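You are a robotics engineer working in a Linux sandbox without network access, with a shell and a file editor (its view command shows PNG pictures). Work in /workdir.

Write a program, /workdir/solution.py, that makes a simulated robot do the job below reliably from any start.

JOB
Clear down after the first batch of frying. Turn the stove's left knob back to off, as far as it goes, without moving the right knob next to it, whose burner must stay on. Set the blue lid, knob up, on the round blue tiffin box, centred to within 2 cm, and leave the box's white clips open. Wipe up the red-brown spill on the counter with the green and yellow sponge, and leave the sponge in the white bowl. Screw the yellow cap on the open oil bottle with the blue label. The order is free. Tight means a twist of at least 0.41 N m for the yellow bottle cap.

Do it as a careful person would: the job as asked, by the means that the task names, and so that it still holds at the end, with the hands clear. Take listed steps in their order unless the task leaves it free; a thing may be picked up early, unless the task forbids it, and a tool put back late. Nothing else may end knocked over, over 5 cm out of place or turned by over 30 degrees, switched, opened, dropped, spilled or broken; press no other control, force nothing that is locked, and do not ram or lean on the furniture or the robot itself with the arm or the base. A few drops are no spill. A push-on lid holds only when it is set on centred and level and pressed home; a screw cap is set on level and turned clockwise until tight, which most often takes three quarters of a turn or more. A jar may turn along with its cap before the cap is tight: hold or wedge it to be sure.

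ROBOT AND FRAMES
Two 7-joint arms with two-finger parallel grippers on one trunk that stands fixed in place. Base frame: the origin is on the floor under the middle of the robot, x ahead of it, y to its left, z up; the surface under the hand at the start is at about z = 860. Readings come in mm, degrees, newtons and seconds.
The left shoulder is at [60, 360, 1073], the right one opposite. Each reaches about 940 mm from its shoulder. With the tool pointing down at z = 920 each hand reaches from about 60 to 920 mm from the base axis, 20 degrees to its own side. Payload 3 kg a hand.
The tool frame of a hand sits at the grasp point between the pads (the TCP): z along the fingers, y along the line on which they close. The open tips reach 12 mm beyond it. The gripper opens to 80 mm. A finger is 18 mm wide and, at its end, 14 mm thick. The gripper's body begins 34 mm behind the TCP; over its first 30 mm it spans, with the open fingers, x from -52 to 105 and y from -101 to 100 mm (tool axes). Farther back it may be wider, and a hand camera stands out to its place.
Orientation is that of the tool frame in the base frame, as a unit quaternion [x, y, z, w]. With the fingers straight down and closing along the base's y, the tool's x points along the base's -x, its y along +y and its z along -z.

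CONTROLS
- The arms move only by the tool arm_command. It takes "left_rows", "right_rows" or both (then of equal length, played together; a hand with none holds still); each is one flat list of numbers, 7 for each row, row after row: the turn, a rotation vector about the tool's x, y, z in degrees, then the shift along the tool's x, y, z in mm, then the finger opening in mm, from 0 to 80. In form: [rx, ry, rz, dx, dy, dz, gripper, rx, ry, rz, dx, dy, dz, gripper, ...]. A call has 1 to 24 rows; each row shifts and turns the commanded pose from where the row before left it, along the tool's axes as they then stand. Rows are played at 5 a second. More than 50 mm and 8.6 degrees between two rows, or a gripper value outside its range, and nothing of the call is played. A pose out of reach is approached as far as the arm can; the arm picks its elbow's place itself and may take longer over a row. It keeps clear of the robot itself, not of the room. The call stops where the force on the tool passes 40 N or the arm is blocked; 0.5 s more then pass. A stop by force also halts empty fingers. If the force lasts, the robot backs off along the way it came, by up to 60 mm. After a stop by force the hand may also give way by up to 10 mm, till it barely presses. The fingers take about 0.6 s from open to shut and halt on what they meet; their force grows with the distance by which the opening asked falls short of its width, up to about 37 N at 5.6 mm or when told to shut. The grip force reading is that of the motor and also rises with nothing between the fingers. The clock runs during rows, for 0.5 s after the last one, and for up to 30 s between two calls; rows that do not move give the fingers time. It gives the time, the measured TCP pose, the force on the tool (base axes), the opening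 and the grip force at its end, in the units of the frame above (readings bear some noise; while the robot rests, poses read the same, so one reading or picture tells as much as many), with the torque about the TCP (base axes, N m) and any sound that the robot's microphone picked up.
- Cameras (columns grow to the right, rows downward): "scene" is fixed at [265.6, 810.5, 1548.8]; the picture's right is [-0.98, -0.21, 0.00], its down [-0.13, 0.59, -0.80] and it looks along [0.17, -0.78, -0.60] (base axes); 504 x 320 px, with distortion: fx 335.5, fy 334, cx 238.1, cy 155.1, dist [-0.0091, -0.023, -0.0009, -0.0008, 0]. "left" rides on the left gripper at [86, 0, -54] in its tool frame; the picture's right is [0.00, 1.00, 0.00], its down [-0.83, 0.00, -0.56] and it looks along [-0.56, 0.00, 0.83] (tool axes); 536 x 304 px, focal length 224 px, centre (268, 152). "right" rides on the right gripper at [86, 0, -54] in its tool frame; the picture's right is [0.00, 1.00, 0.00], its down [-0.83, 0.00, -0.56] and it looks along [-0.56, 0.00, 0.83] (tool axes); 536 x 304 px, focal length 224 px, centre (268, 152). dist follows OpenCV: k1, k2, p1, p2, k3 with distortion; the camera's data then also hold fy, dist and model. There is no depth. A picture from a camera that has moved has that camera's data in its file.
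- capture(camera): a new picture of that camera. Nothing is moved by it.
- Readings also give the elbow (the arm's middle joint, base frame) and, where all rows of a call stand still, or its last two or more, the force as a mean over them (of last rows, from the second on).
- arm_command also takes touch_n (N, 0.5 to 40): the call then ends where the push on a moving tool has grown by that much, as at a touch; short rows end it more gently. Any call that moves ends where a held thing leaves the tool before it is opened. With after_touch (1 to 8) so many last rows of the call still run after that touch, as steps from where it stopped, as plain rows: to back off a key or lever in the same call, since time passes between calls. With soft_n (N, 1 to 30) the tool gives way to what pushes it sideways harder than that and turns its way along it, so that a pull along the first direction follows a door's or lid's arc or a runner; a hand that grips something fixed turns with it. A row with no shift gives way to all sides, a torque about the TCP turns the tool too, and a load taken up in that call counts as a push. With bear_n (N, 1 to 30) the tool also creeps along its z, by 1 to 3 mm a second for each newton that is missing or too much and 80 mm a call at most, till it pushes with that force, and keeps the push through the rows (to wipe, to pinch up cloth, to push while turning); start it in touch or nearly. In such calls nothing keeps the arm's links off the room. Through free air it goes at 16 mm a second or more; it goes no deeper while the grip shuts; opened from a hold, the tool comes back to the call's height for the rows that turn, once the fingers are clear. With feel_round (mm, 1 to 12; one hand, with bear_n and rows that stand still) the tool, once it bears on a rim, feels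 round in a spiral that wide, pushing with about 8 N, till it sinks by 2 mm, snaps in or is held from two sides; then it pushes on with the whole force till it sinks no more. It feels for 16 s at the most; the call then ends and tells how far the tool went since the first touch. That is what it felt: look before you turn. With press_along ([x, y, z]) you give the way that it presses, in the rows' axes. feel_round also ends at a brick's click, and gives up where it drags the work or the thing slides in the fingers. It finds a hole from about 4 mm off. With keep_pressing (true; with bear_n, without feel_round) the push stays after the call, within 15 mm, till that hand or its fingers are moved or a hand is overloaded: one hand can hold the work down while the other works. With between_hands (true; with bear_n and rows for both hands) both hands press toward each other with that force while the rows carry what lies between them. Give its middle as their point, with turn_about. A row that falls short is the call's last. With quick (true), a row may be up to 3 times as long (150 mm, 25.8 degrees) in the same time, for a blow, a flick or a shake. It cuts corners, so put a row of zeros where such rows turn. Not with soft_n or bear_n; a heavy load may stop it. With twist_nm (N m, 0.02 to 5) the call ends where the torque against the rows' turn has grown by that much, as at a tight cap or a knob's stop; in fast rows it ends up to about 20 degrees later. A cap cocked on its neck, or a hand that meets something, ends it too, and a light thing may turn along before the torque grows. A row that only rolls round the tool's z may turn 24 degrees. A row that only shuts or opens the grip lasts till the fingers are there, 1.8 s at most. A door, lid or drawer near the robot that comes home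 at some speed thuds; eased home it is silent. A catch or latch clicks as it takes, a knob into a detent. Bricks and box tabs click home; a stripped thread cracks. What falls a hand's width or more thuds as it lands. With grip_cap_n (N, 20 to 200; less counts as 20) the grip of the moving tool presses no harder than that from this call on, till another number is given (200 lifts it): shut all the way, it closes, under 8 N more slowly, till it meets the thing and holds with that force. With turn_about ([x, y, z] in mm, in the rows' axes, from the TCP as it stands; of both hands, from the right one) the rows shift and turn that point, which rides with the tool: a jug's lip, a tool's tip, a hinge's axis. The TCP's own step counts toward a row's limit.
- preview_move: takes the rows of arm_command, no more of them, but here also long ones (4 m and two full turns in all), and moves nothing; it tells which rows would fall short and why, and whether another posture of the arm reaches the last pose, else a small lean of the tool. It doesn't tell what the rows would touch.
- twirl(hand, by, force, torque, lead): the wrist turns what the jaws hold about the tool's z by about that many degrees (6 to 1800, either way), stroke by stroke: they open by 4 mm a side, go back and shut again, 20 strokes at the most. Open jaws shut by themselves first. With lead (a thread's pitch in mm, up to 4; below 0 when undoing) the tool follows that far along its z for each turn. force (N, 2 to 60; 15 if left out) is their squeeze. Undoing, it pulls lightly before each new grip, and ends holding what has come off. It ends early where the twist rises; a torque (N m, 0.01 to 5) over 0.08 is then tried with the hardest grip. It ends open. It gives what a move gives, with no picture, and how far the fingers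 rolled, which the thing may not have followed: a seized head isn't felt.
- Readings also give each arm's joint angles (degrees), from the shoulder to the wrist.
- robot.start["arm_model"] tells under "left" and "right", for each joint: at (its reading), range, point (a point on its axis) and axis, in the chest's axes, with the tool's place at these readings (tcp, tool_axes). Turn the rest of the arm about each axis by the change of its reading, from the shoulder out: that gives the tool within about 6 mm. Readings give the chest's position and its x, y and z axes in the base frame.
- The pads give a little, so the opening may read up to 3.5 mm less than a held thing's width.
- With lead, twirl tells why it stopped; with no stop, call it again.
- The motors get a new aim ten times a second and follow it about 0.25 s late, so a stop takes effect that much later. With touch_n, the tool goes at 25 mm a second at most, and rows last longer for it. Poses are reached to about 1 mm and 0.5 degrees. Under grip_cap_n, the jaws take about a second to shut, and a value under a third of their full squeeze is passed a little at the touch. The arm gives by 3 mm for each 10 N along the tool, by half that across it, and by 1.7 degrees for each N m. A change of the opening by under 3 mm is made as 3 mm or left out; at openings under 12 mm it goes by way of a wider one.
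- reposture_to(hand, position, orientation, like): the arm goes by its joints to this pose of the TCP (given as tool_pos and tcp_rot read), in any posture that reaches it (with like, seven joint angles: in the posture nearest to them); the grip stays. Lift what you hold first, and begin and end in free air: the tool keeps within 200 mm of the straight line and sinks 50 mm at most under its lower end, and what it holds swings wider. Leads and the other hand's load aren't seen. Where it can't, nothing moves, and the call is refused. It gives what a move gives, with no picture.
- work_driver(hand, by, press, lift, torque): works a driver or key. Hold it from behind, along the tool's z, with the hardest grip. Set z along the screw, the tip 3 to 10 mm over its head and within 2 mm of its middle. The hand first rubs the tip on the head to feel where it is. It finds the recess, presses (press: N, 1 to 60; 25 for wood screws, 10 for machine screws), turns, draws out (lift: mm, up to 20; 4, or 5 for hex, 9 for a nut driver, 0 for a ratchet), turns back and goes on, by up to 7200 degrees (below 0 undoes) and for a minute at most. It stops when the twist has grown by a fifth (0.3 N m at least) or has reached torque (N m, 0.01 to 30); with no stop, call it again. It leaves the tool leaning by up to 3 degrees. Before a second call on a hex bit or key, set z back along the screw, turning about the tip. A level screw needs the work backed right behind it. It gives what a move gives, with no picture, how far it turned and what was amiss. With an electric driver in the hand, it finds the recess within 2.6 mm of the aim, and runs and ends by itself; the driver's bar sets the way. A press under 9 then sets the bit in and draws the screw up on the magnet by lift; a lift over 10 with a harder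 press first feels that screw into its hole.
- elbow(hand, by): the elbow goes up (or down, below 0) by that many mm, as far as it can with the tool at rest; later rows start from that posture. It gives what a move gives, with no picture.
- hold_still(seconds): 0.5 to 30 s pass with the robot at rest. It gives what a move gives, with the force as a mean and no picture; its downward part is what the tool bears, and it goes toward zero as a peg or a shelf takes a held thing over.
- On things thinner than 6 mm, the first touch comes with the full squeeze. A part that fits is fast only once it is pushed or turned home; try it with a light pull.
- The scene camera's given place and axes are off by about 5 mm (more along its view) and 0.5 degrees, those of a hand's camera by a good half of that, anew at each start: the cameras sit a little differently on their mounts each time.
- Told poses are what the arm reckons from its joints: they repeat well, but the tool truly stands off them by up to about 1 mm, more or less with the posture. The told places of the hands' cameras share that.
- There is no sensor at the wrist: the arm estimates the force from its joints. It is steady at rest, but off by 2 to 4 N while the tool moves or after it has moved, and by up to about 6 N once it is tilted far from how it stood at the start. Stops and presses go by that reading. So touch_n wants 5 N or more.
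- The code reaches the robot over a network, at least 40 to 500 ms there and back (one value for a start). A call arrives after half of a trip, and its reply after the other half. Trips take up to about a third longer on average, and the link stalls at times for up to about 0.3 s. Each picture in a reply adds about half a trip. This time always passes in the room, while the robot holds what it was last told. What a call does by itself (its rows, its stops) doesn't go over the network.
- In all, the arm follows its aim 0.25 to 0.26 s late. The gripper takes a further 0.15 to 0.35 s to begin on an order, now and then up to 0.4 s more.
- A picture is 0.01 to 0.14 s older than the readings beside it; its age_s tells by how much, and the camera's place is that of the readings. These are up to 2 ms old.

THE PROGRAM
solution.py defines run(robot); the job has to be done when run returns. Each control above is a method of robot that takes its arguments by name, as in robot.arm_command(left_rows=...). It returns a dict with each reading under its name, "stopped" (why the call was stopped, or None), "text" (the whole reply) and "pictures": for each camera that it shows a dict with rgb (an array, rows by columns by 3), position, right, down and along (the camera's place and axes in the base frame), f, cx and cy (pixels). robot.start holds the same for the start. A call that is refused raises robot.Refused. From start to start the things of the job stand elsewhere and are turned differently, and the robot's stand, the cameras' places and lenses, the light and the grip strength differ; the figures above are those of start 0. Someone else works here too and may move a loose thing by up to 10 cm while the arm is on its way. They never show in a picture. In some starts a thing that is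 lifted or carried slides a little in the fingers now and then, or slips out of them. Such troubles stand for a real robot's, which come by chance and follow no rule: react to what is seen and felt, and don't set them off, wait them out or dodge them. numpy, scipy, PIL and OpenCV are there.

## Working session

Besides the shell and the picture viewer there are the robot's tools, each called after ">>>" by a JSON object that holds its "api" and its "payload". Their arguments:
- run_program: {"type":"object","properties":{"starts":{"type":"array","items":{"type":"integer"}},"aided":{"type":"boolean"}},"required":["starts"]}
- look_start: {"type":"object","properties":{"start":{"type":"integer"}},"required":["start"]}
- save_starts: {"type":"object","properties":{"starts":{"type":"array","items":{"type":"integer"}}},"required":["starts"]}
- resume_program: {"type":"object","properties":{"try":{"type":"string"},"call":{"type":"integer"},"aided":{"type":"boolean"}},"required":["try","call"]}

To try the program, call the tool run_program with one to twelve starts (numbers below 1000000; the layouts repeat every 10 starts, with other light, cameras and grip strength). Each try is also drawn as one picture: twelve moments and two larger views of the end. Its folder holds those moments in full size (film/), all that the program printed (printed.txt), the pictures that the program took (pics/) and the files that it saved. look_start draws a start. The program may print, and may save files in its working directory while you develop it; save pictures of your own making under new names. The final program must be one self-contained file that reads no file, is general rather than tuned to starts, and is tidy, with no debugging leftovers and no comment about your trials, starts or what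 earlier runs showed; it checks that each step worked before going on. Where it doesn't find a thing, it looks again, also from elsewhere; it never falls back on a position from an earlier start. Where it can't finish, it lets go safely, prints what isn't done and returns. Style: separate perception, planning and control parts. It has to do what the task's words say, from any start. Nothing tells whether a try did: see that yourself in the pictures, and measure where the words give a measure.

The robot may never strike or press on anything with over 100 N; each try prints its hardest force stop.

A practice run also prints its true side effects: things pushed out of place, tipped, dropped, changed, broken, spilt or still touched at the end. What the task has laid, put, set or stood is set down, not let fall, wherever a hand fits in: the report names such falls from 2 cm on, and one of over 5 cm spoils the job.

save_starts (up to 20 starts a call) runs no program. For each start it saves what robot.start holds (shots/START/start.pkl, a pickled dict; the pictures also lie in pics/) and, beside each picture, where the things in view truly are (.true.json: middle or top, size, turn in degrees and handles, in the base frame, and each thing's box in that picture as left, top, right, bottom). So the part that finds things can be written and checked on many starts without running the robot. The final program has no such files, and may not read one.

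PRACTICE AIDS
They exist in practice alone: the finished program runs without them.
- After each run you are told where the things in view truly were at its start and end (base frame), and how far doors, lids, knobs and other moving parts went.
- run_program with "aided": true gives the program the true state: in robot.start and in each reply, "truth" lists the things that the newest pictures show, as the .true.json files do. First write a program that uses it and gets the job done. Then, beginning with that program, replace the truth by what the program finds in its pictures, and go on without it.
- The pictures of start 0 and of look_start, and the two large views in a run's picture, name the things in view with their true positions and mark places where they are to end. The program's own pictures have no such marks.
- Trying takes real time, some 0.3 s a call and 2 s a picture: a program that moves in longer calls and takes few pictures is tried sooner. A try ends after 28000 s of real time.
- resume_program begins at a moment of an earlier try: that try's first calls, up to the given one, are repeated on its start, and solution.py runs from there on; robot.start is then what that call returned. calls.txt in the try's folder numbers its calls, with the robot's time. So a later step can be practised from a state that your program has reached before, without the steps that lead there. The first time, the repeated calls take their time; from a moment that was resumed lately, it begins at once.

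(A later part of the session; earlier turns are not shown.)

```bash
cd /workdir && cat src/00_head.py src/10_geometry.py src/15_things.py src/20_view.py src/22_fit.py
```

```text
"""Clear down after frying: stove knob off, spill wiped, cap screwed on, lid on the tiffin box.

Parts: geometry, perception (pictures -> places), planning (places -> poses that are clear),
control (poses -> robot calls) and the job itself. Units are mm, degrees and newtons.
"""
import contextlib
import copy
import itertools
import re
from collections import namedtuple

import cv2
import numpy as np
from scipy import ndimage
from scipy.optimize import least_squares
from scipy.spatial.distance import cdist
from scipy.spatial.transform import Rotation

# ======================================================================================
# Geometry
# ======================================================================================

X, Y, Z = np.eye(3)
HANDS = ("left", "right")
Pose = namedtuple("Pose", "p R")


def unit(v):
    v = np.asarray(v, float)
    return v / np.linalg.norm(v)


def turn(axis, degrees):
    return Rotation.from_rotvec(unit(axis) * np.radians(degrees)).as_matrix()


def heading(degrees):
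    return np.array([np.cos(np.radians(degrees)), np.sin(np.radians(degrees))])


def bearing(v):
    return float(np.degrees(np.arctan2(v[1], v[0])))


def wrap(degrees, period=360.0):
    return (degrees + period / 2) % period - period / 2


def distance(a, b):
    return float(np.linalg.norm(np.subtract(a, b)))


def angle_between(R, other):
    return float(np.degrees(Rotation.from_matrix(R.T @ other).magnitude()))


def at(xy, z):
    return np.array([xy[0], xy[1], z], float)


def facing(yaw=0.0, pitch=0.0, roll=0.0):
    """Tool axes: fingers down with the camera toward the robot, then rolled about the
    fingers, pitched forward and yawed."""
    return turn(Z, yaw) @ turn(Y, -pitch) @ np.diag([-1.0, 1.0, -1.0]) @ turn(Z, roll)


def shifted(pose, by):
    return Pose(pose.p + by, pose.R)


def backed(pose, by):
    return Pose(pose.p - by * pose.R[:, 2], pose.R)


# ======================================================================================
# The things of the job: their shapes, with heights counted from where they stand
# ======================================================================================

Thing = namedtuple("Thing", "name p yaw lean", defaults=(np.zeros(2),))  # The lean is a level rotation vector.
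Shape = namedtuple("Shape", "colour points fill posts")
Post = namedtuple("Post", "radius height out toward", defaults=(0.0, 0.0))


def rings(*profile):
    """Points on level circles, each given by its radius and height."""
    return np.array([[*(r * heading(a)), h] for r, h in profile for a in range(0, 360, 6)])


def box_points(xs, ys, zs, spacing=14.0):
    """Points on the faces of a box."""
    axes = [np.linspace(a, b, 2 + int((b - a) / spacing)) for a, b in (xs, ys, zs)]
    grid = np.stack(np.meshgrid(*axes, indexing="ij"), -1)
    skin = np.ones(grid.shape[:3], bool)
    skin[1:-1, 1:-1, 1:-1] = False
    return grid[skin]


def slab(length, width, height, corner):
    """Points of a block with rounded upright edges."""
    inner = np.array([length / 2 - corner, width / 2 - corner])
    return np.array([[*(inner * np.sign(heading(a)) + corner * heading(a)), h]
                     for h in (0, height) for a in np.arange(7.5, 360, 15)])


CLIPS = np.array([0, 124, 236])  # The directions in which the box's open clips stand out.
CLIP_POSTS = [Post(radius, 61, out, clip + aside)
              for clip in CLIPS for radius, out, aside in ((20, 92, 0), (11, 113, -3.5), (11, 113, 3.5))]

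# The points span the coloured part, of which at least the share "fill" shows that colour.
# The posts are upright cylinders that together enclose the whole thing.
SHAPES = {
    "box": Shape("blue", rings((68.2, 2), (70.7, 85.3)), 0.05, [Post(70, 86)] + CLIP_POSTS),
    "lid": Shape("blue", rings((61, 10.8)), 0.8, [Post(70, 19), Post(15, 38)]),
    "bottle": Shape("blue", rings((36.4, 7.3), (36.4, 115.6)), 0.7,
                    [Post(36, 135), Post(32, 156), Post(26, 172), Post(17, 207)]),
    "cap": Shape("yellow", rings((16.6, 1), (16.6, 16.4)), 0.75, [Post(17, 17)]),
    "sponge": Shape("sponge", slab(92, 64, 32, 6), 0.75, [Post(37, 32, out) for out in (-22, 0, 22)]),
    "bowl": Shape("white", rings((30, 0), (56, 25), (67, 46), (74.4, 68.2)), 0.88, [Post(75, 68)]),
}


def height_of(name):
    return max(post.height for post in SHAPES[name].posts)


def radius_of(name):
    return max(post.out + post.radius for post in SHAPES[name].posts)


def tipping(thing):
    return Rotation.from_rotvec(at(thing.lean, 0), degrees=True).as_matrix()


def set_out(points, thing):
    return points @ (tipping(thing) @ turn(Z, thing.yaw)).T + thing.p


def posts_of(thing):
    """The place, radius and top of each post."""
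    return [(thing.p[:2] + post.out * heading(thing.yaw + post.toward), post.radius, thing.p[2] + post.height)
            for post in SHAPES[thing.name].posts]


def hulls(thing):
    """Convex sets of points that together enclose the thing."""
    if thing.name == "sponge":
        return [set_out(box_points((-46, 46), (-32, 32), (0, 32)), thing)]
    return [set_out(rings((radius, 0), (radius, height))[::2] + at(out * heading(toward), 0), thing)
            for radius, height, out, toward in SHAPES[thing.name].posts]


def bulk(thing):
    return np.vstack(hulls(thing))


# ======================================================================================
# Perception: one picture
# ======================================================================================

def colour_mask(rgb, colour):
    hue, saturation, value = cv2.split(cv2.cvtColor(rgb.astype(np.float32) / 255, cv2.COLOR_RGB2HSV))
    chroma = saturation * value
    dark = np.percentile(value, 25)

    def hued(low, high, least_saturation, least_chroma):
        return (wrap(hue - (low + high) / 2) ** 2 < ((high - low) / 2) ** 2) \
            & (saturation > least_saturation) & (chroma > least_chroma)

    if colour == "blue":
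        return hued(190, 232, 0.52, 0.10) | hued(190, 232, 0.3, 0.2)
    if colour == "yellow":
        return hued(34, 62, 0.4, 0.11) | hued(34, 62, 0.22, 0.2)
    if colour == "sponge":
        return hued(34, 66, 0.35, 0.10) | hued(104, 170, 0.25, 0.045)
    if colour == "brown":
        return hued(6, 26, 0.33, 0.09)
    if colour == "white":
        return (saturation < 0.24) & (value > min(2.4 * dark, 0.42))
    bare = (value < 2.4 * dark) & ((saturation < 0.3) | hued(200, 240, 0, 0) & (saturation < 0.52))
    # Glare fades into the dark counter without an edge.
    smooth, count = ndimage.label(ndimage.gaussian_gradient_magnitude(np.log(value + 0.1), 1.2) < 0.045)
    mostly_bare = np.r_[False, ndimage.mean(bare, smooth, range(1, count + 1)) > 0.6]
    return bare | mostly_bare[smooth] & (saturation < 0.3)


def remounted(camera, mount):
    """The camera's true pose: the told one, shifted and turned (degrees) in its own axes."""
    return Pose(camera.p + camera.R @ mount[:3], camera.R @ Rotation.from_rotvec(mount[3:], degrees=True).as_matrix())


def sample(image, pixels):
    return ndimage.map_coordinates(image, [pixels[..., 1], pixels[..., 0]], order=1, cval=0.0)


class View:
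    """A picture with its camera. The covers are convex sets of points that hide what lies behind them."""

    def __init__(self, picture, mount, covers=()):
        self.rgb = np.asarray(picture["rgb"], np.uint8)
        self.focal = np.array([picture["f"], picture.get("fy", picture["f"])])
        self.middle = np.array([picture["cx"], picture["cy"]]) - 0.5
        if picture.get("dist") is not None:
            lens = np.vstack([np.c_[np.diag(self.focal), self.middle], Z])
            self.rgb = cv2.undistort(self.rgb, lens, np.array(picture["dist"]))
        axes = np.column_stack([picture[k] for k in ("right", "down", "along")])
        self.told = Pose(np.array(picture["position"], float), Rotation.from_matrix(axes).as_matrix())
        self.camera = remounted(self.told, mount)
        self.masks = {}
        hidden = np.zeros(self.rgb.shape[:2], bool)
        for cover in covers:
            hidden |= self.silhouette(cover)
        self.open = ndimage.binary_erosion(~hidden, iterations=3).astype(np.float32)

    def project(self, points, camera=None):
        camera = camera or self.camera
        local = (points - camera.p) @ camera.R
        return self.middle + self.focal * local[..., :2] / np.maximum(local[..., 2:], 5.0)

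    def on_level(self, pixel, z):
        """The point of that height that the pixel shows; None if its ray does not go down to it."""
        ray = self.camera.R @ np.r_[(pixel - self.middle) / self.focal, 1.0]
        return self.camera.p + ray * (z - self.camera.p[2]) / ray[2] if ray[2] < -0.15 else None

    def silhouette(self, points):
        image = np.zeros(self.rgb.shape[:2], np.uint8)
        hull = cv2.convexHull(np.clip(self.project(points), -4000, 4000).round().astype(np.int32))
        return cv2.fillConvexPoly(image, hull, 1) > 0

    def mask(self, colour):
        """How much each pixel is of that colour, from 0 to 1."""
        if colour not in self.masks:
            mask = colour_mask(cv2.GaussianBlur(self.rgb, (0, 0), 0.6), colour).astype(np.float32)
            mask = cv2.morphologyEx(mask, cv2.MORPH_CLOSE, np.ones((3, 3)))
            self.masks[colour] = cv2.GaussianBlur(mask, (0, 0), 0.7)
        return self.masks[colour]

    def read(self, image, points):
        """The image's values where the points show, and whether they do show."""
        pixels = self.project(points)
        return sample(image, pixels), sample(self.open, pixels) > 0.99


# ======================================================================================
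# Perception: things, found by laying their outlines on the edges of their colours
# ======================================================================================

Edges = namedtuple("Edges", "points pixels normals shown")
Sighting = namedtuple("Sighting", "thing support view edges")
Calibration = namedtuple("Calibration", "mount counter misfit")
OUTLINE_POINTS = 96
MOUNT_SPREAD = np.array([1.0, 1.0, 2.5, 0.12, 0.12, 0.12])


def outline(view, thing):
    """Points of the thing, in its own axes, evenly spread round the edge of its coloured part."""
    points = SHAPES[thing.name].points
    if thing.name == "bottle":
        toward = view.camera.p[:2] - thing.p[:2]
        radius, (low, high) = points[0, 0], points[[0, -1], 2]
        half = np.degrees(np.arccos(min(1.0, radius / np.linalg.norm(toward))))
        arc = bearing(toward) - thing.yaw + np.linspace(-half, half, 25)
        loop = np.array([[*(radius * heading(a)), h] for h, way in ((low, arc), (high, arc[::-1])) for a in way])
    else:
        loop = points[cv2.convexHull(view.project(set_out(points, thing)).astype(np.float32), returnPoints=False)[:, 0]]
    if cv2.contourArea(view.project(set_out(loop, thing)).astype(np.float32), oriented=True) < 0:
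        loop = loop[::-1]
    loop = np.vstack([loop, loop[:1]])
    length = np.r_[0, np.cumsum(np.linalg.norm(np.diff(view.project(set_out(loop, thing)), axis=0), axis=1))]
    steps = np.linspace(0, length[-1], OUTLINE_POINTS, endpoint=False)
    return np.column_stack([np.interp(steps, length, column) for column in loop.T])


def nearest_edges(view, thing, reach):
    """For each point of the outline that shows, the nearest place within reach where the colour ends."""
    points = outline(view, thing)
    pixels = view.project(set_out(points, thing))
    along = np.roll(pixels, -1, 0) - np.roll(pixels, 1, 0)
    normals = np.c_[along[:, 1], -along[:, 0]] / (np.linalg.norm(along, axis=1)[:, None] + 1e-9)
    offsets = np.arange(-np.ceil(reach), np.ceil(reach) + 1)
    probes = pixels[:, None] + offsets[:, None] * normals[:, None]
    level, shows = sample(view.mask(SHAPES[thing.name].colour), probes) - 0.5, sample(view.open, probes) > 0.99
    ends = (level[:, :-1] > 0) & (level[:, 1:] <= 0) & shows[:, :-1] & shows[:, 1:]
    where = np.where(ends, offsets[:-1] + level[:, :-1] / np.maximum(level[:, :-1] - level[:, 1:], 1e-6), np.inf)
    where = where[np.arange(len(where)), np.abs(where).argmin(1)]
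    found = np.isfinite(where)
    return Edges(points[found], pixels[found] + where[found, None] * normals[found], normals[found],
                 int((found | shows[:, len(offsets) // 2]).sum()))


def misses(view, thing, edges, camera=None):
    """How far, in pixels, each edge lies outside the thing's outline."""
    return ((edges.pixels - view.project(set_out(edges.points, thing), camera)) * edges.normals).sum(1)


def apparent_radius(view, thing):
    return np.sqrt(cv2.contourArea(view.project(set_out(outline(view, thing), thing)).astype(np.float32)) / np.pi)


def filling(view, thing):
    """How well the thing's colour fills its outline; it is over 1 for a thing that shows as it should."""
    inside = np.zeros(view.open.shape, np.uint8)
    cv2.fillPoly(inside, [view.project(set_out(outline(view, thing), thing)).round().astype(np.int32)], 1)
    shape, inside = SHAPES[thing.name], inside * view.open
    return (view.mask(shape.colour) * inside).sum() / (shape.fill * (inside.sum() + 1))


def fit(view, thing, any_height=False, least_shown=0.45):
    """Moves a guess until its outline lies on the edges in the picture; None if it does not fit.
    A guess that leans may do so at any height and slant."""
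    leans = thing.lean.any()
    free = np.eye(6)[[True, True, any_height or leans, thing.name == "sponge", leans, leans]]

    def moved(step):
        change = step[1:] @ free
        return Thing(thing.name, thing.p + change[:3], thing.yaw + change[3], thing.lean + change[4:])

    def cost(step):
        bleed = 0.9 + 0.9 * np.tanh(step[0])
        return np.r_[misses(view, moved(step), edges) - bleed, 2 * step[0], 0.02 * step[1:]]

    size = apparent_radius(view, thing)
    if not 3 < size < 400:
        return None
    for share in (0.5, 0.3, 0.15, 0.06):
        reach = max(3.5, share * size)
        edges = nearest_edges(view, thing, reach)
        if len(edges.points) < 16:
            return None
        solved = least_squares(cost, np.zeros(1 + len(free)), loss="cauchy", f_scale=reach / 3, ftol=1e-4)
        thing = moved(solved.x)
    close = (np.abs(solved.fun[:len(edges.points)]) < 1.0 + 0.03 * size).sum()
    if edges.shown < least_shown * OUTLINE_POINTS or close < 0.65 * edges.shown or filling(view, thing) < 1:
        return None
    return Sighting(thing, close / OUTLINE_POINTS, view, edges)


def patches(view, colour):
    """The middle and radius of each patch of that colour, and of each round swelling in one."""
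    mask = (view.mask(colour) * view.open > 0.5).astype(np.uint8)
    for left, top, width, height, area in cv2.connectedComponentsWithStats(mask)[2][1:]:
        if area > 30:
            yield np.array([left + width / 2, top + height / 2]), max(width, height) / 2
    depth = cv2.distanceTransform(mask, cv2.DIST_L2, 5)
    labels, count = ndimage.label((depth == ndimage.maximum_filter(depth, 25)) & (depth > 6))
    for row, column in ndimage.maximum_position(depth, labels, range(1, count + 1)):
        yield np.array([column, row], float), depth[row, column]


def guesses(view, name, z):
    """Where a thing standing at that height might be."""
    shape, places = SHAPES[name], []
    for pixel, radius in patches(view, shape.colour):
        middle = view.on_level(pixel, z + shape.points[:, 2].mean())
        if middle is None or any(distance(middle, place) < 8 for place in places):
            continue
        guess = Thing(name, at(middle, z), 0.0)
        if 0.5 < radius / (apparent_radius(view, guess) + 1e-6) < 2.6:
            places.append(middle)
            yield from (guess._replace(yaw=yaw) for yaw in ((0, 45, 90, 135) if name == "sponge" else (0,)))


def is_credible(view, thing):
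    """The cap stands on the bare counter, unlike a cup of spice; the bowl is evenly bright, unlike a steel dish."""
    if thing.name == "cap":
        bare, shows = view.read(view.mask("bare"), set_out(rings((radius_of("cap") + 22, 0)), thing))
        return bare[shows].sum() > 0.68 * shows.sum()
    if thing.name == "bowl":
        inside = view.silhouette(set_out(SHAPES["bowl"].points * (0.9, 0.9, 1), thing)) & (view.open > 0.5)
        dim, bright = np.percentile(view.rgb.max(-1)[inside], (15, 85)) if inside.any() else (0, 1)
        return dim > 0.62 * bright
    return True


def find(views, name, z, expected=None, **options):
    """The sightings of a thing that stands at height z. One that is expected is sought near its place only."""
    sightings = []
    for view in views:
        for guess in itertools.chain(guesses(view, name, z), [expected] if expected else []):
            if not expected or distance(guess.p[:2], expected.p[:2]) < 220:
                sightings.append(fit(view, guess, **options))
    return [seen for seen in sightings
            if seen and (expected or seen.support > 0.55) and is_credible(seen.view, seen.thing)]


def best_of(sightings):
    return max(sightings, key=lambda sighting: sighting.support, default=None)


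def is_alike(thing, other):
    """Whether two estimates of a thing agree, but for small errors."""
    return distance(thing.p, other.p) < 12 and distance(thing.lean, other.lean) < 8 \
        and (thing.name != "sponge" or abs(wrap(thing.yaw - other.yaw, 180)) < 10)


def find_leaning_lid(views, box):
    """The lid where it has come to rest aslant on or against the box; None unless several views agree on that."""
    fits = [fit(view, guess._replace(lean=slant * heading(bearing(guess.p - box.p) + 90)))
            for view in views for guess in guesses(view, "lid", box.p[2] + 50) for slant in (-25, 20, 45, 70)
            if distance(guess.p, box.p) < 250]
    fits = list(filter(None, fits))
    groups = [{seen.view: seen for seen in fits if is_alike(seen.thing, first.thing)}.values() for first in fits]
    best = max(groups, key=lambda group: sum(seen.support ** 2 for seen in group), default=[])
    if len(best) < 2:
        return None
    p, lean = (np.median([getattr(seen.thing, field) for seen in best], axis=0) for field in ("p", "lean"))
    return Thing("lid", p, 0.0, lean) if np.linalg.norm(lean) > 6 else None


def clip_bearing(views, box):
    """How the box is turned, told by its white clips."""
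    clip = np.array([[out, across, 48] for out in (92, 100, 108, 116) for across in (-12, -6, 0, 6, 12)])
    points = np.array([set_out(clip, box._replace(yaw=yaw)) for yaw in range(360)])
    whiteness = np.zeros(360)
    for view in views:
        beside = view.mask("white") * view.open * ~view.silhouette(set_out(SHAPES["box"].points, box))
        white = view.read(beside, points)[0].mean(1)
        whiteness += white - np.maximum(np.roll(white, 20), np.roll(white, -20)).clip(0, white)
    return float(ndimage.gaussian_filter1d(sum(np.roll(whiteness, -turned) for turned in CLIPS), 1.0, mode="wrap").argmax())


def raised_clips(views, box):
    """The directions of the clips whose ends are missing, in some view, from where they lie when open."""
    end = np.array([[out, across, 46] for out in (102, 109, 116) for across in (-8, 0, 8)])
    with_lid = set_out(rings((71, 0), (71, 100), (15, 120)), box)
    raised = set()
    for view, toward in itertools.product(views, box.yaw + CLIPS):
        points = set_out(end, box._replace(yaw=toward))
        white, shows = view.read(view.mask("white"), points)
        if shows.all() and not view.read(view.silhouette(with_lid) * 1.0, points)[0].any() and white.mean() < 0.4:
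            raised.add(toward)
    return raised


def fit_mount(sightings, counter):
    """A camera's error on its mount, and the counter's height, from sightings of one thing from several sides."""
    first = sightings[0].thing

    def residuals(v):
        thing = first._replace(p=first.p + v[6:9])
        return [misses(s.view, thing, s.edges, remounted(s.view.told, v[:6])) - v[9] for s in sightings]

    def cost(v):
        return np.concatenate([*residuals(v), v[:6] / MOUNT_SPREAD, [(first.p[2] + v[8] - counter) / 2, v[9]]])

    v = least_squares(cost, np.zeros(10), loss="soft_l1", f_scale=2.0).x
    return Calibration(v[:6], first.p[2] + v[8], max(np.median(np.abs(r)) for r in residuals(v)))


def calibrate(sightings, counter):
    """Like fit_mount, but one sighting may be left out. None if they do not agree, as when the thing was moved."""
    if len(sightings) < 4:
        return None
    best = fit_mount(sightings, counter)
    if best.misfit > 0.55 and len(sightings) > 5:
        best = min((fit_mount(some, counter) for some in itertools.combinations(sightings, len(sightings) - 1)),
                   key=lambda calibration: calibration.misfit)
    return best if best.misfit < 1.2 else None
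```

```bash
cd /workdir && cat src/35_planner.py
```

```text
# ======================================================================================
# Planning: poses for each part of the job
# ======================================================================================

Plan = namedtuple("Plan", "poses joints merit")
Load = namedtuple("Load", "name offset points")
Grip = namedtuple("Grip", "height out wide shut force gaps leans")

CRUISE = 265.0            # Height of the TCP over the counter at which a hand clears everything.
HOVER, NEAR = 80.0, 32.0  # How far before a grasp the last two looks are taken.
LIFT = 45.0               # How far a thing is lifted at first.
BACK_OUT = 60.0           # How far a hand draws back from what it has set down.
LEAST_CLEARANCE, FAIR_MERIT, AMPLE_CLEARANCE = 5.0, 9.0, 28.0
SWIVELS = (0, -15, 15, -30, 30, -50, 50)  # Of the elbow, from the top.
CLUTTER_HEIGHT, CLUTTER_FRINGE = 100.0, 45.0
LID_SEAT, CAP_SEAT, NECK_TOP, SPONGE_SEAT = 81.0, 193.0, 202.5, 19.0
# Where a thing is held (up and out from its foot), the openings asked before and in the grasp, the greatest force,
# the openings that tell of a hold, and how the hand may lean from upright.
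GRIPS = {"lid": Grip(32.0, 0.0, 60.0, 0.0, 200.0, (22, 50), (0, 10, -10, 20, -20, 28, -28)),
         "cap": Grip(14.5, 0.0, 56.0, 0.0, 25.0, (27, 50), (0, 12, -12, 25, -25, 38, -38)),
         "sponge": Grip(24.0, 0.0, 80.0, 32.0, 25.0, (25, 50), (0, 12, -12, 25, -25, 38, -38)),
         "box": Grip(78.0, 69.0, 40.0, 0.0, 200.0, (-1, 15), (0, 10, -10, 20, -20)),
         "bottle": Grip(103.0, 0.0, 80.0, 0.0, 200.0, (50, 76), (85,))}
SPONGE_SOLE = np.array([50.0, 26.0])  # Half the length and width of the sponge while the fingers pinch its waist.
SPONGE_BALLS = np.array([[x, y, -16, 16] for x in np.linspace(-37, 37, 7) for y in (-16, 0, 16)])
LAPS = np.array([size * np.clip(1.3 * heading(a), -1, 1) for size in (10, 20, 20) for a in range(0, 360, 45)] + [(0, 0)])


class Scene:
    """What is known of the room."""

    def __init__(self, counter):
        self.counter = counter
        self.things = {}
        self.done_with = set()
        self.homes = {}
        self.ground = np.empty((0, 2))
        self.spill, self.rubbed = None, False
        self.knob = None
        self.tried = []
        self.bare_room = self.clutter_room = WORKSPACE.room(np.zeros(WORKSPACE.xy.shape[:2], bool))

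    def note(self, thing):
        self.things[thing.name] = thing
        self.ground = np.vstack([self.ground, bulk(thing)[::5, :2]])

    def put_away(self, name):
        self.things.pop(name, None)
        self.done_with.add(name)

    def misgivings(self, pose):
        """How much a grasp is like those that were tried at that place before, and so did not work."""
        return sum(max(15 - angle_between(pose.R, old.R) / 4, 0) for old in self.tried if distance(pose.p, old.p) < 20)

    def levels(self, name):
        """The heights at which a thing may stand."""
        return [self.counter] + [self.counter + LID_SEAT] * (name == "lid")

    def allows(self, thing):
        """The lid is either on the box or beside it; the box's own blue wall can pass for a lid inside it."""
        if thing.name != "lid" or thing.lean.any() or "box" not in self.things:
            return True
        return (distance(thing.p[:2], self.things["box"].p[:2]) < 90) == (thing.p[2] > self.counter + LID_SEAT / 2)


def held_as(thing, pose):
    return Load(thing.name, (thing.p - pose.p) @ pose.R, (bulk(thing) - pose.p) @ pose.R)


def slid(load, by):
    """The load after it has slid up between the fingers."""
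    return Load(load.name, load.offset - by * Z, load.points - by * Z)


def load_pose(load, p, R):
    """The pose of the hand that brings the foot of its load to p."""
    return Pose(p - R @ load.offset, R)


def merit_of(*plans):
    return max((plan.merit for plan in plans if plan), default=-np.inf)


def margin_of(plans, least):
    """How far the best of the plans is from the least merit that will do (0) toward the greatest (1)."""
    return (merit_of(*plans) - least) / (AMPLE_CLEARANCE - least)


def nearest(arms, p):
    return min(arms, key=lambda arm: distance(arm.model.shoulder, p))


def yawed(R, steps=10):
    return [turn(Z, yaw) @ R for yaw in range(0, 360, steps)]


def thickest(stains):
    """A sample of the stains round the place where they lie thickest."""
    stains = stains[::1 + len(stains) // 150]
    near = cdist(stains, stains) < 55
    return stains[near[near.sum(1).argmax()]]


def dabbing(stains, spots, R):
    """Some of the spots for the sponge, such that each stain gets well under it. Also gives the share of the stains
    that stick out from under the first dab, and the share that all of them miss."""
    inside = (SPONGE_SOLE - np.abs((stains - spots[:, None]) @ R[:2, :2])).min(-1)
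    soaked, left, dabs = np.clip(inside / 22, 0, 1), np.ones(len(stains)), []
    while not dabs or len(dabs) < 6 and (soaked * left).max() > 0.25:
        best = (soaked @ left ** 2).argmax()
        dabs.append(best)
        left = left * (1 - soaked[best])
    return spots[dabs], (inside[dabs[0]] < 4).mean(), left.mean()


def rubbing(middle, spots, R):
    """The spots that come nearest to the laps round the middle."""
    return spots[cdist(middle + LAPS @ R[:2, :2].T, spots).argmin(1)]


def knob_pose(knob, R, gap, ahead, right, up):
    """The pose that brings the front edge of the right fingertip to that place, counted from the bar's front."""
    return Pose(knob + (ahead - BAR_STANDOFF, -right, up) - R @ (-9, -7 - gap / 2, 12), R)


class Planner:
    def __init__(self, scene):
        self.scene = scene

    def overhead(self, pose, extra=0.0):
        return Pose(at(pose.p, max(pose.p[2], self.scene.counter + CRUISE + extra)), pose.R)

    def clearance(self, balls, ignore=()):
        """Least distance between a set of balls, or each of several sets, and the things of the job."""
        return np.min([np.full(balls.shape[:-2], np.inf)]
                      + [post_clearance(balls, *post) for thing in self.scene.things.values()
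                         if thing.name not in ignore for post in posts_of(thing)], axis=0)

    def clutter_clearance(self, balls):
        """Like clearance, for other things, of which neither the edge nor the height is known well."""
        beside = WORKSPACE.lookup(self.scene.clutter_room, balls) - CLUTTER_FRINGE
        return float((np.maximum(beside, balls[:, 2] - self.scene.counter - CLUTTER_HEIGHT) - balls[:, 3]).min())

    def merit(self, body, fingers, ignore, other_arm=None):
        everything = np.vstack([body, fingers])
        clear = min(self.clearance(everything, ignore), 2 * ((body[:, 2] - body[:, 3]).min() - self.scene.counter))
        if other_arm is not None:
            clear = min(clear, (cdist(body[:, :3], other_arm[:, :3]) - body[:, 3:] - other_arm[:, 3]).min())
        if clear < LEAST_CLEARANCE:
            return -np.inf
        return min(clear, AMPLE_CLEARANCE) + 0.3 * min(self.clutter_clearance(everything) - 10, 0)

    def choose(self, arm, options, ignore=(), gap=80.0, swivels=SWIVELS):
        """The best plan among options (penalty, poses): within reach, clear of things, and easy on the wrist."""
        fingers, other_arm, ranked, best = finger_balls(gap), arm.other.parked, [], None
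        for penalty, poses in options:
            hands, tips = (np.vstack([placed(balls, pose) for pose in poses]) for balls in (arm.model.hand, fingers))
            ranked.append((self.merit(hands, tips, ignore) - penalty, penalty, poses, hands, tips))
        ranked.sort(key=lambda entry: -entry[0])
        for bound, penalty, poses, hands, tips in ranked:
            for rank, swivel in enumerate(swivels):
                if bound - rank <= merit_of(best):
                    break
                joints = arm.model.trace(poses, swivel)
                if joints is None:
                    continue
                strain = max(abs(q[6] - arm.model.limits[6].mean()) for q in joints) - 100
                merit = self.merit(np.vstack([hands, *map(arm.model.links, joints)]), tips, ignore, other_arm) \
                    - penalty - rank - 0.15 * max(strain, 0)
                if merit > merit_of(best):
                    best = Plan(poses, joints, merit)
                if arm.load:
                    break
        return best

    def choose_loaded(self, arm, options, ignore=(), gap=None):
        """Like choose, for a hand that carries something and so keeps its elbow as it is, as far as it can."""
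        options = [(penalty + angle_between(arm.pose.R, poses[0].R) / 57, poses) for penalty, poses in options]
        return self.choose(arm, options, ignore, gap or GRIPS[arm.load.name].wide, arm.joints[2] * np.array([1, 0.5, 0]))

    def reach(self, arm, pose):
        return self.choose(arm, [(0, [pose])])

    def tour(self, arm, poses):
        """Plans for those of the poses that are within reach, in the order that turns the wrist least."""
        return sorted(filter(None, (self.reach(arm, pose) for pose in poses)), key=lambda plan: -plan.joints[0][6])

    def lookout(self, arm, x=370.0, outward=310.0, height=430.0, yaw=0.0):
        """A pose from which the hand's camera overlooks the counter. The first one is the arm's resting place."""
        place = np.array([x, arm.model.side * outward, self.scene.counter + height])
        return self.reach(arm, Pose(place, facing(yaw, -12)))

    def views_round(self, arm, thing):
        """Poses that show a thing from several sides, slants and heights."""
        sights = [(yaw, 0, CRUISE - 10) for yaw in (0, 270, 180, 90)]
        sights += [(0, 25, 290), (180, 25, 290), (0, -25, 290), (0, 0, 400)]
        poses = [backed(Pose(thing.p, facing(yaw, pitch)), back) for yaw, pitch, back in sights]
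        return self.tour(arm, poses)

    def views_of_sides(self, arm, thing):
        """Poses round a thing from which the camera looks in at its sides."""
        poses = [Pose(thing.p + at(-130 * heading(yaw), CRUISE), facing(yaw, pitch))
                 for yaw, pitch in zip(range(0, 360, 40), itertools.cycle((0, 12)))]
        return self.tour(arm, poses)

    def view_over(self, arm, thing):
        """A pose from which the camera looks down on a thing."""
        return self.choose(arm, [(abs(yaw) / 30 + abs(pitch + 10), [Pose(thing.p + CRUISE * Z, facing(yaw, pitch))])
                                 for yaw in range(-60, 61, 30) for pitch in (-10, 0, 10)])

    def carry(self, arm, pose, joints):
        """The way to a pose for a hand with a load, as low as the things on the counter allow."""
        start, load = arm.pose, specks(arm.load.points[::2])
        count = 2 + int(max(distance(start.p[:2], pose.p[:2]) / 25, np.abs(joints - arm.joints).max() / 7))
        postures = [arm.joints + t * (joints - arm.joints) for t in np.linspace(0, 1, count)]
        reached = [arm.model.forward(q)[0] for q in postures]
        axes = [start.R] + [r.R for r in reached[1:-1]] + [pose.R]
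        for z in np.arange(min(start.p[2], pose.p[2]), self.scene.counter + CRUISE + 60, 20):
            way = [Pose(at(p, z), R) for p, R in zip(np.linspace(start.p, pose.p, count), axes)]
            balls = np.vstack([np.vstack([placed(np.vstack([arm.model.hand, load]), step),
                                          arm.model.links(q) + np.r_[step.p - r.p, 0]])
                               for step, q, r in zip(way, postures, reached)])
            if min(self.clearance(balls), self.clutter_clearance(balls) + 20) > 20:
                break
        return way + [pose]

    def stand_by(self, arm):
        """Where a hand with a load is out of the other's way."""
        place = np.array([400.0, 330.0 * arm.model.side, self.scene.counter + CRUISE + 40])
        return self.choose_loaded(arm, [(0, [Pose(place, R)]) for R in yawed(arm.pose.R)])

    def from_above(self, thing, upright):
        grip, tip = GRIPS[thing.name], tipping(thing)
        yaws = (thing.yaw, thing.yaw + 180) if thing.name == "sponge" else range(0, 360, 10)
        for yaw, pitch in itertools.product(yaws, (0,) if upright else grip.leans):
            R = facing(yaw, pitch)
            spot = (grip.height - 4 + 0.08 * abs(pitch)) * Z + grip.out * R[:, 1]
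            pose = backed(Pose(thing.p + tip @ spot, tip @ R), 4)
            hover = backed(pose, HOVER)
            yield (0.5 * abs(pitch) + abs(wrap(yaw)) / 90,
                   [self.overhead(Pose(hover.p, R)), hover, backed(pose, NEAR), pose])

    def from_the_side(self, arm, thing):
        """From the arm's own side, nearly level and with the camera on top."""
        grip, inward = GRIPS[thing.name], -90 * arm.model.side
        for off, pitch in itertools.product(range(-45, 46, 5), grip.leans):
            pose = backed(Pose(thing.p + grip.height * Z, facing(inward + off, pitch, 180)), 6)
            before = backed(pose, 100)
            yield abs(off) / 15, [self.overhead(before, 60), before, backed(pose, 58), pose]

    def grasp(self, arm, thing, upright=False, to=None):
        """Overhead, hovering, near and round the thing; if it is to be slid to a place, such that it can be."""
        options = []
        for penalty, poses in self.from_the_side(arm, thing) if thing.name == "bottle" else self.from_above(thing, upright):
            penalty += self.scene.misgivings(poses[-1])
            poses += [] if to is None else [shifted(pose, to - thing.p) for pose in reversed(poses)]
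            if thing.name == "bottle":  # A level hand comes down low, and far from what it grasps.
                penalty -= min(0, *(self.clutter_clearance(placed(arm.model.hand, pose)) for pose in poses))
            options.append((penalty, poses))
        plan = self.choose(arm, options, (thing.name,), GRIPS[thing.name].wide, SWIVELS[:5] if upright else SWIVELS)
        return plan and plan._replace(poses=plan.poses[:4])

    def draw_out(self, arm):
        """The shift along the counter that a load needs before it can be lifted, if it lies under a clip."""
        load, hand = specks(arm.load.points), np.vstack([arm.model.hand, finger_balls(arm.gap)])

        def worth(shift):
            drawing = [shifted(arm.aim, share * shift) for share in (0.5, 1)]
            lifting = [backed(drawing[-1], share * LIFT) for share in (0.3, 0.6, 1)]
            load_room = self.clearance(np.vstack([placed(load, pose) for pose in lifting]))
            hand_room = self.clearance(np.vstack([placed(hand, pose) for pose in drawing + lifting]))
            return min(load_room, hand_room + 5, 8) - np.linalg.norm(shift) / 20

        return max((at(size * heading(toward), 0) for size in range(0, 91, 15) for toward in range(0, 360, 20)), key=worth)

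    def slider(self, arms, thing, to, least_merit=-np.inf):
        """The arm that can best slide a thing straight to that place; None if neither can or others are in the way."""
        way = np.array([[*(xy + shift), self.scene.counter, radius] for xy, radius, _ in posts_of(thing)
                        for shift in np.linspace(0, (to - thing.p)[:2], 10)])
        if self.clearance(way, (thing.name,)) < 0:
            return None
        merits = {arm: merit for arm in arms if (merit := merit_of(self.grasp(arm, thing, to=to))) > least_merit}
        return max(merits, key=merits.get, default=None)

    def has_room(self, thing):
        """Whether a thing would stand on the bare counter there, apart from the others."""
        posts = np.array([[*xy, self.scene.counter, radius] for xy, radius, _ in posts_of(thing)])
        return (WORKSPACE.lookup(self.scene.bare_room, posts) > posts[:, 3]).all() \
            and self.clearance(posts, (thing.name,)) > 15

    def supposing(self, thing):
        """A planner for the scene as it would be if a thing stood there."""
        scene = copy.copy(self.scene)
        scene.things = {**scene.things, thing.name: thing}
        return Planner(scene)

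    def way_made(self, arms, margin):
        """A thing as it should stand for an action to have room, if it is in the way and can be slid there.
        Given a planner, the function margin tells the margin of its plans for that action."""
        if margin(self) > 0:
            return None
        things = self.scene.things
        blockers = [things[name] for name in GRIPS if name in things
                    and margin(self.supposing(things[name]._replace(p=things[name].p - 1000 * Z))) > 0]
        best, best_margin = None, 0.0
        for size, thing, toward in itertools.product((40, 80, 130, 190), blockers, range(0, 360, 30)):
            moved = thing._replace(p=thing.p + at(size * heading(toward), 0))
            gained = margin(self.supposing(moved)) if self.has_room(moved) else 0.0
            if gained > best_margin and self.slider(arms, thing, moved.p, least_merit=0):
                best, best_margin = moved, gained
            if best_margin > 0.5:
                break
        return best

    def helper(self, arm, thing, upright):
        """The arm that had better set a thing on a freer spot before this one grasps it; None if there is no need."""
        direct = self.grasp(arm, thing, upright)
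        if direct and direct.merit > FAIR_MERIT:
            return None
        ways = [(direct.merit + 6, None)] if direct else []
        ways += [(plan.merit, helper) for helper in (arm, arm.other) if (plan := self.grasp(helper, thing))]
        return max(ways, key=lambda way: way[0], default=(0, None))[1]

    def put(self, arm, foot, ignore=(), hover=40.0):
        """To set the load down at foot, from above, such that the hand can back out and rise."""
        options = []
        for R in yawed(arm.pose.R):
            pose = load_pose(arm.load, foot, R)
            out = backed(pose, BACK_OUT)
            options.append((0, [shifted(pose, hover * Z), self.overhead(out), out, pose]))
        return self.choose_loaded(arm, options, ignore)

    def put_in_bowl(self, arm, bowl):
        """Like put, but the hand may lean to reach, and its body stays over the rim."""
        options = []
        for R, lean in itertools.product(yawed(arm.pose.R), (0, 10, -10, 20, -20, 28, -28)):
            pose = load_pose(arm.load, bowl.p + SPONGE_SEAT * Z, R @ turn(Y, lean))
            body = placed(arm.model.hand, pose)
            pose = shifted(pose, max(0, bowl.p[2] + height_of("bowl") + 6 - (body[:, 2] - body[:, 3]).min()) * Z)
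            options.append((0.3 * abs(lean), [shifted(pose, 95 * Z), pose]))
        return self.choose_loaded(arm, options, ("bowl",))

    def put_aside(self, arm, taker):
        """To set the load on a bare spot among the things of the job, where the taker can grasp it upright."""
        scene, name, best = self.scene, arm.load.name, None
        radius = radius_of(name)
        ground = cv2.convexHull(scene.ground.astype(np.float32))
        spots = [at(xy, scene.counter) for xy in WORKSPACE.xy[::7, ::7][scene.bare_room[::7, ::7] > radius + 12]
                 if cv2.pointPolygonTest(ground, tuple(xy), True) > radius]
        spots = [spot for spot in spots if self.clearance(np.array([[*spot, radius]])) > 25
                 and self.clearance(np.array([[*(spot + 60 * Z), 60]])) > 25]
        for spot in sorted(spots, key=lambda spot: distance(spot[:2], arm.pose.p[:2]))[:60]:
            plan = self.put(arm, spot)
            again = plan and self.grasp(taker, Thing(name, spot, bearing(plan.poses[-1].R[:, 0])), True)
            if again and min(plan.merit, again.merit) > merit_of(best):
                best = plan._replace(merit=min(plan.merit, again.merit))
                if best.merit > AMPLE_CLEARANCE - 9:
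                    break
        return best

    def wipe(self, arm, stains):
        """Over the landing place, on each dab and along the laps; an empty hand is tried as if it held the sponge.

        The soft sponge may brush things and slip under the tip of a clip. It comes down and goes up at the landing
        place, where no clip is over it."""
        stains, level = thickest(stains), Pose(GRIPS["sponge"].height * Z, facing())
        load = arm.load or held_as(Thing("sponge", np.zeros(3), 0.0), level)
        middle, hand = at(stains.mean(0), self.scene.counter), np.vstack([arm.model.hand, finger_balls(40)])
        grid = Chart((-55, -55), (56, 56), 5.0).xy.reshape(-1, 2)
        grid = grid[np.argsort(np.linalg.norm(grid, axis=1))]
        shifts = np.pad(grid, ((0, 0), (0, 2)))[:, None]
        options = []
        for R in yawed(level.R, 15):
            pose = load_pose(load, middle, R)
            room, sponge_room = (self.clearance(balls + shifts, ("sponge",))
                                 for balls in (placed(hand, pose), placed(SPONGE_BALLS, Pose(middle, R))))
            to_wipe, to_land = (grid[(room > 8) & (sponge_room > least)] for least in (-7, 7))
            if len(to_land):
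                dabs, sticking_out, missed = dabbing(stains - middle[:2], to_wipe, R)
                spots = (to_land[cdist(dabs[:1], to_land).argmin()], *dabs, *rubbing(dabs.mean(0), to_wipe, R))
                landing, *poses = (shifted(pose, at(spot, 0)) for spot in spots)
                if missed < 0.8:
                    options.append((50 * sticking_out + 80 * missed, [shifted(landing, 45 * Z), *poses]))
        if arm.load:
            return self.choose_loaded(arm, options, gap=40)
        return self.choose(arm, options, ("sponge",), 40, (0,))

    def wiper(self, arms, stains):
        """The arm that gets at the stains best, with the least setting aside of the sponge; None if neither does."""
        sponge, bowl = self.scene.things["sponge"], self.scene.things["bowl"]
        worth = {arm: plan.merit - 8 * (bool(self.helper(arm, sponge, True)) + (arm is not nearest(arms, bowl.p)))
                 for arm in arms if (plan := self.wipe(arm, stains))}
        return max(worth, key=worth.get, default=None)

    def press_clip(self, arm, box, toward):
        """For shut fingers: overhead, over the clip that stands out that way, and along the arc on which it opens."""
        options = []
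        for off in range(-45, 46, 15):
            way = [Pose(box.p + at(out * heading(toward), up), facing(toward + 180 + off))
                   for out, up in ((88, 125), (88, 102), (106, 84), (106, 61))]
            options.append((abs(off) / 10, [self.overhead(way[0]), *way]))
        return self.choose(arm, options, ("box",), gap=0)

    def knob(self, arm, knob):
        """Overhead, before the panel, and along the finger's way to the bar and round it; and the opening for it."""
        plans = []
        for gap in (80, 55, 35):
            options = []
            for yaw, pitch in itertools.product((0, -4, 5, 10), (42, 46, 38)):
                R = facing(yaw, pitch)
                before = knob_pose(knob, R, gap, -95, 10, 60)
                way = [knob_pose(knob, R, gap, *place)
                       for place in ((-68, 8, 40), (-41, 5, 20), (-14, 0, 0), (4, -14, 10), (4, 16, -3))]
                penalty = abs(yaw) / 2 + abs(pitch - 42) + (80 - gap) / 15
                options.append((penalty, [self.overhead(before, -20), before, *way]))
            plans.append((self.choose(arm, options, gap=gap, swivels=(-15, -5, -25, 5, 20)), gap))
        return max(plans, key=lambda entry: merit_of(entry[0]))
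```

```bash
cd /workdir && cat src/24_counter.py src/40_control.py; ls runs | tail -30
```

```text
# ======================================================================================
# Perception: the counter, seen as level maps
# ======================================================================================

class Chart:
    """A level grid of cells over a part of the counter."""

    def __init__(self, low, high, cell):
        self.low, self.cell = np.array(low, float), cell
        self.xy = np.stack(np.meshgrid(*[np.arange(a, b, cell) for a, b in zip(low, high)], indexing="ij"), -1)

    def points(self, z):
        return np.dstack([self.xy, np.full(self.xy.shape[:2], z)])

    def near(self, xy, radius):
        return np.linalg.norm(self.xy - xy[:2], axis=-1) < radius

    def lookup(self, values, xy):
        return ndimage.map_coordinates(values, ((np.atleast_2d(xy)[:, :2] - self.low) / self.cell).T,
                                       order=1, mode="nearest")

    def room(self, taken):
        """Each cell's distance to the nearest taken cell."""
        return ndimage.distance_transform_edt(~taken) * self.cell if taken.any() else np.full(taken.shape, 1e3)


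WORKSPACE = Chart((120, -650), (1000, 700), 3.0)
REACH = 920.0


def behind(view, things, points):
    """Which of the points lie in line with one of the things."""
    hidden = np.zeros(view.open.shape, bool)
    for hull in itertools.chain(*map(hulls, things)):
        hidden |= view.silhouette(hull)
    return view.read(ndimage.binary_dilation(hidden, iterations=3) * 1.0, points)[0] > 0


def votes(views, colour, z, things=()):
    """For each cell at that height: how many views show it in that colour, and how many show it at all."""
    agree, show = np.zeros((2, *WORKSPACE.xy.shape[:2]))
    for view in views:
        level, shows = view.read(view.mask(colour), WORKSPACE.points(z))
        shows &= ~behind(view, things, WORKSPACE.points(z))
        agree += shows & (level > 0.5)
        show += shows
    return agree, show


def other_things(views, z, things, least_area=0.0):
    """The cells at that height that no view sees through to the bare counter, the things of the job apart."""
    bare, show = votes(views, "bare", z, things)
    taken = ndimage.binary_opening(ndimage.binary_closing((bare == 0) & (show > 0), iterations=2), iterations=2)
    labels = ndimage.label(taken)[0]
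    return taken & (np.bincount(labels.ravel())[labels] * WORKSPACE.cell ** 2 > least_area)


def front_edge(views, counter):
    """How far ahead the bare counter begins."""
    bare, show = votes(views, "bare", counter)
    is_counter = bare.sum(1) > 0.7 * show.sum(1)
    return WORKSPACE.xy[np.argmax(ndimage.binary_opening(is_counter, iterations=3)), 0, 0]


def find_spill(views, counter, things):
    """The middle of the red-brown patch that lies flat on the bare counter, within reach; None if none shows."""
    brown, show = votes(views, "brown", counter, things)
    bare = votes(views, "bare", counter, things)[0]
    flat = (brown == show) & (show > 0) & WORKSPACE.near(np.zeros(2), REACH)
    labels, count = ndimage.label(ndimage.binary_opening(flat, iterations=3))
    best, best_score = None, 0.0
    for label in range(1, count + 1):
        patch = labels == label
        away = WORKSPACE.room(patch)
        border = (away > 9) & (away < 24) & (show > 0)
        score = bare[border].sum() / (show[border].sum() + 1)
        if 700 < patch.sum() * WORKSPACE.cell ** 2 < 20000 and score > max(best_score, 0.78):
            best, best_score = WORKSPACE.xy[patch].mean(0), score
    return best


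def find_stains(views, centre, counter, things):
    """The places round the centre that are redder than the counter; None if the views show too little of it."""
    chart = Chart(centre - 225, centre + 225, 1.5)
    points, inner = chart.points(counter), chart.near(centre, 115)
    red, shown, stained = np.zeros((3, *points.shape[:2]), bool)
    for view in views:
        rgb = cv2.GaussianBlur(view.rgb.astype(np.float32), (0, 0), 0.9)
        redness, shows = view.read((rgb[..., 0] - rgb[..., 1]) / (rgb[..., 1] + 15), points)
        shows &= chart.near(centre, 220) & ~behind(view, things, points)
        if (shows & inner).sum() > 1000:
            red |= shows & (redness > np.median(redness[shows & inner]) + 0.17)
            shown |= shows
    labels, count = ndimage.label(red, np.ones((3, 3)))
    out_of_sight = ndimage.binary_dilation(~shown, iterations=3) & ~inner
    for label in range(1, count + 1):
        patch = labels == label
        # Patterns and other things run on out of sight; a stain, even a long trickle, has an end.
        if (patch & inner).sum() > 3 and not (patch & out_of_sight).any():
            stained |= patch
    return chart.xy[stained] if shown[chart.near(centre, 60)].mean() > 0.7 else None


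def lies_in_bowl(view, bowl):
    """Whether a view from above shows the sponge, and shows it within the bowl's rim."""
    sponge = view.mask("sponge") * view.open
    rim, round_rim = (view.silhouette(set_out(rings((radius, height_of("bowl"))), bowl)) for radius in (75, 100))
    return sponge[rim].mean() > 0.12 and sponge[round_rim & ~rim].sum() < 0.1 * sponge[rim].sum()


# ======================================================================================
# Control
# ======================================================================================

class Trouble(Exception):
    """A step did not go as planned."""


class Link:
    """The robot and its latest readings."""

    def __init__(self, robot):
        self.robot, self.readings = robot, robot.start

    def call(self, control, **arguments):
        try:
            self.readings = getattr(self.robot, control)(**arguments)
        except self.robot.Refused as refusal:
            raise Trouble(f"{control} was refused: {refusal}") from refusal
        return self.readings

    def picture(self, camera):
        return self.robot.capture(camera=camera)["pictures"][camera]


class Arm:
    ROWS_PER_CALL, TURN_PER_ROW = 24, 8.0

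    def __init__(self, link, hand):
        self.link, self.hand = link, hand
        self.model = ArmModel(link.robot.start, hand)
        self.aim, self.opening = self.pose, 80.0
        self.mount = np.zeros(6)
        self.load = None
        self.way_out = None
        self.other = None
        self.parked = None

    def reading(self, name):
        return self.link.readings[f"{self.hand}_{name}"]

    @property
    def pose(self):
        return Pose(np.array(self.reading("tool_pos"), float), Rotation.from_quat(self.reading("tcp_rot")).as_matrix())

    @property
    def joints(self):
        return np.array(self.reading("joint angles"), float)

    @property
    def gap(self):
        return self.reading("finger_gap")

    def park(self):
        """Marks the room that the arm now takes up as the room that the other one has to keep out of."""
        self.parked = np.vstack([self.model.links(self.joints), placed(self.model.hand, self.pose)])

    def holds(self, name):
        least, most = GRIPS[name].gaps
        return least < self.gap < most and self.reading("finger_force") > 2.5

    def view(self, of_load=False):
        covers = finger_hulls(self.gap) + ([self.load.points * (1.08, 1.08, 1.25)] if self.load and not of_load else [])
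        pose = self.pose
        return View(self.link.picture(self.hand), self.mount, [cover @ pose.R.T + pose.p for cover in covers])

    def rows_through(self, poses, step):
        """Rows from the commanded pose through these, each with the pose that it leads to."""
        now, rows = self.aim, []
        for pose in poses:
            spin = Rotation.from_matrix(now.R.T @ pose.R).as_rotvec(degrees=True)
            count = max(1, int(np.ceil(max(distance(pose.p, now.p) / step, np.linalg.norm(spin) / self.TURN_PER_ROW))))
            shift, rotation = (pose.p - now.p) / count, Rotation.from_rotvec(spin / count, degrees=True).as_matrix()
            for _ in range(count):
                row = [*(spin / count), *(shift @ now.R), self.opening]
                now = Pose(now.p + shift, now.R @ rotation)
                rows.append((row, now))
        return rows

    def play(self, poses, step, retries=4, **options):
        """Goes through the poses; tells whether it was stopped on the way."""
        rows = self.rows_through(poses, step)
        for first in range(0, len(rows), self.ROWS_PER_CALL):
            batch = rows[first:first + self.ROWS_PER_CALL]
            reply = self.link.call("arm_command", **options,
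                                   **{f"{self.hand}_rows": [float(value) for row, _ in batch for value in row]})
            self.aim = batch[-1][1]
            astray = distance(self.aim.p, self.pose.p) > (15 if "bear_n" in options else 8)
            if reply["stopped"] or astray:
                break
        if reply["stopped"] or "bear_n" in options or distance(self.aim.p, self.pose.p) > 2:
            self.aim = self.pose
        if self.load and not self.holds(self.load.name):
            name, self.load = self.load.name, None
            raise Trouble(f"the {name} slipped out of the {self.hand} hand")
        # A soft load that settles in the fingers can pass for one that has left them.
        alarm = re.search(r"row (\d+).*left the tool", str(reply["stopped"]))
        if alarm and self.load and retries:
            rest = rows[first + min(int(alarm.group(1)), len(batch)) - 1:]
            return self.play([pose for _, pose in rest], step, retries - 1, **options)
        return bool(reply["stopped"]) or astray

    def move(self, *poses, step=None):
        """Goes through the poses in free air."""
        stopped = self.play(poses, step or (25 if self.load else 40))
        if stopped and distance(self.pose.p, poses[-1].p) > 8:
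            raise Trouble(f"the {self.hand} hand was stopped short: {self.link.readings['stopped'] or 'out of reach'}")

    def settle(self, pose, step=20):
        """Goes to a pose and takes out what error is left."""
        self.move(pose, step=step)
        if distance(self.pose.p, pose.p) > 0.9:
            self.aim = self.pose
            self.move(pose)

    def touch(self, pose, step, force=6.0):
        """Goes toward a pose until it meets something; tells whether it did."""
        return self.play([pose], step, touch_n=force)

    def stay(self, rows, **options):
        return self.play([self.aim] * rows, 1.0, **options)

    def grip(self, opening, most=200.0):
        self.opening = opening
        self.stay(1, grip_cap_n=most)

    def release(self, opening):
        self.load = None
        self.grip(opening)

    def ease_open(self, opening):
        """A squeezed thing springs back, and would rock if the fingers did not stay close round it at first."""
        self.grip(opening - 10)
        self.grip(opening)

    def travel(self, pose, joints):
        """Goes by the joints to a pose high over the counter, in the planned posture."""
        self.link.call("reposture_to", hand=self.hand, position=pose.p.tolist(), like=joints.tolist(),
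                       orientation=Rotation.from_matrix(pose.R).as_quat().tolist())
        arrived = distance(self.pose.p, pose.p) < 8
        self.aim = pose if arrived else self.pose
        if not arrived:
            raise Trouble(f"the {self.hand} hand did not get to where it was sent")

    def twirl(self, degrees, lead, torque):
        """Turns what is between the fingers. Gives how far they rolled and whether the torque was reached."""
        self.load = None
        text = self.link.call("twirl", hand=self.hand, by=degrees, force=20, lead=lead, torque=torque)["text"]
        self.aim, self.opening = self.pose, float(np.clip(self.gap, 0, 80))
        rolled = re.search(r"fingers rolled: (-?[\d.]+)", text)
        return abs(float(rolled.group(1))) if rolled else 0.0, "rose to the torque" in text


052_start502
052_start503
052_start504
052_start505
052_start506
052_start507
052_start508
052_start509
052_start510
052_start511
053_start504
053_start514
054_start504
055_start504
056_start600
056_start601
056_start602
056_start603
056_start604
056_start605
056_start606
056_start607
056_start608
056_start609
056_start610
056_start611
057_start607
058_start607
059_start607
060_start607
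```

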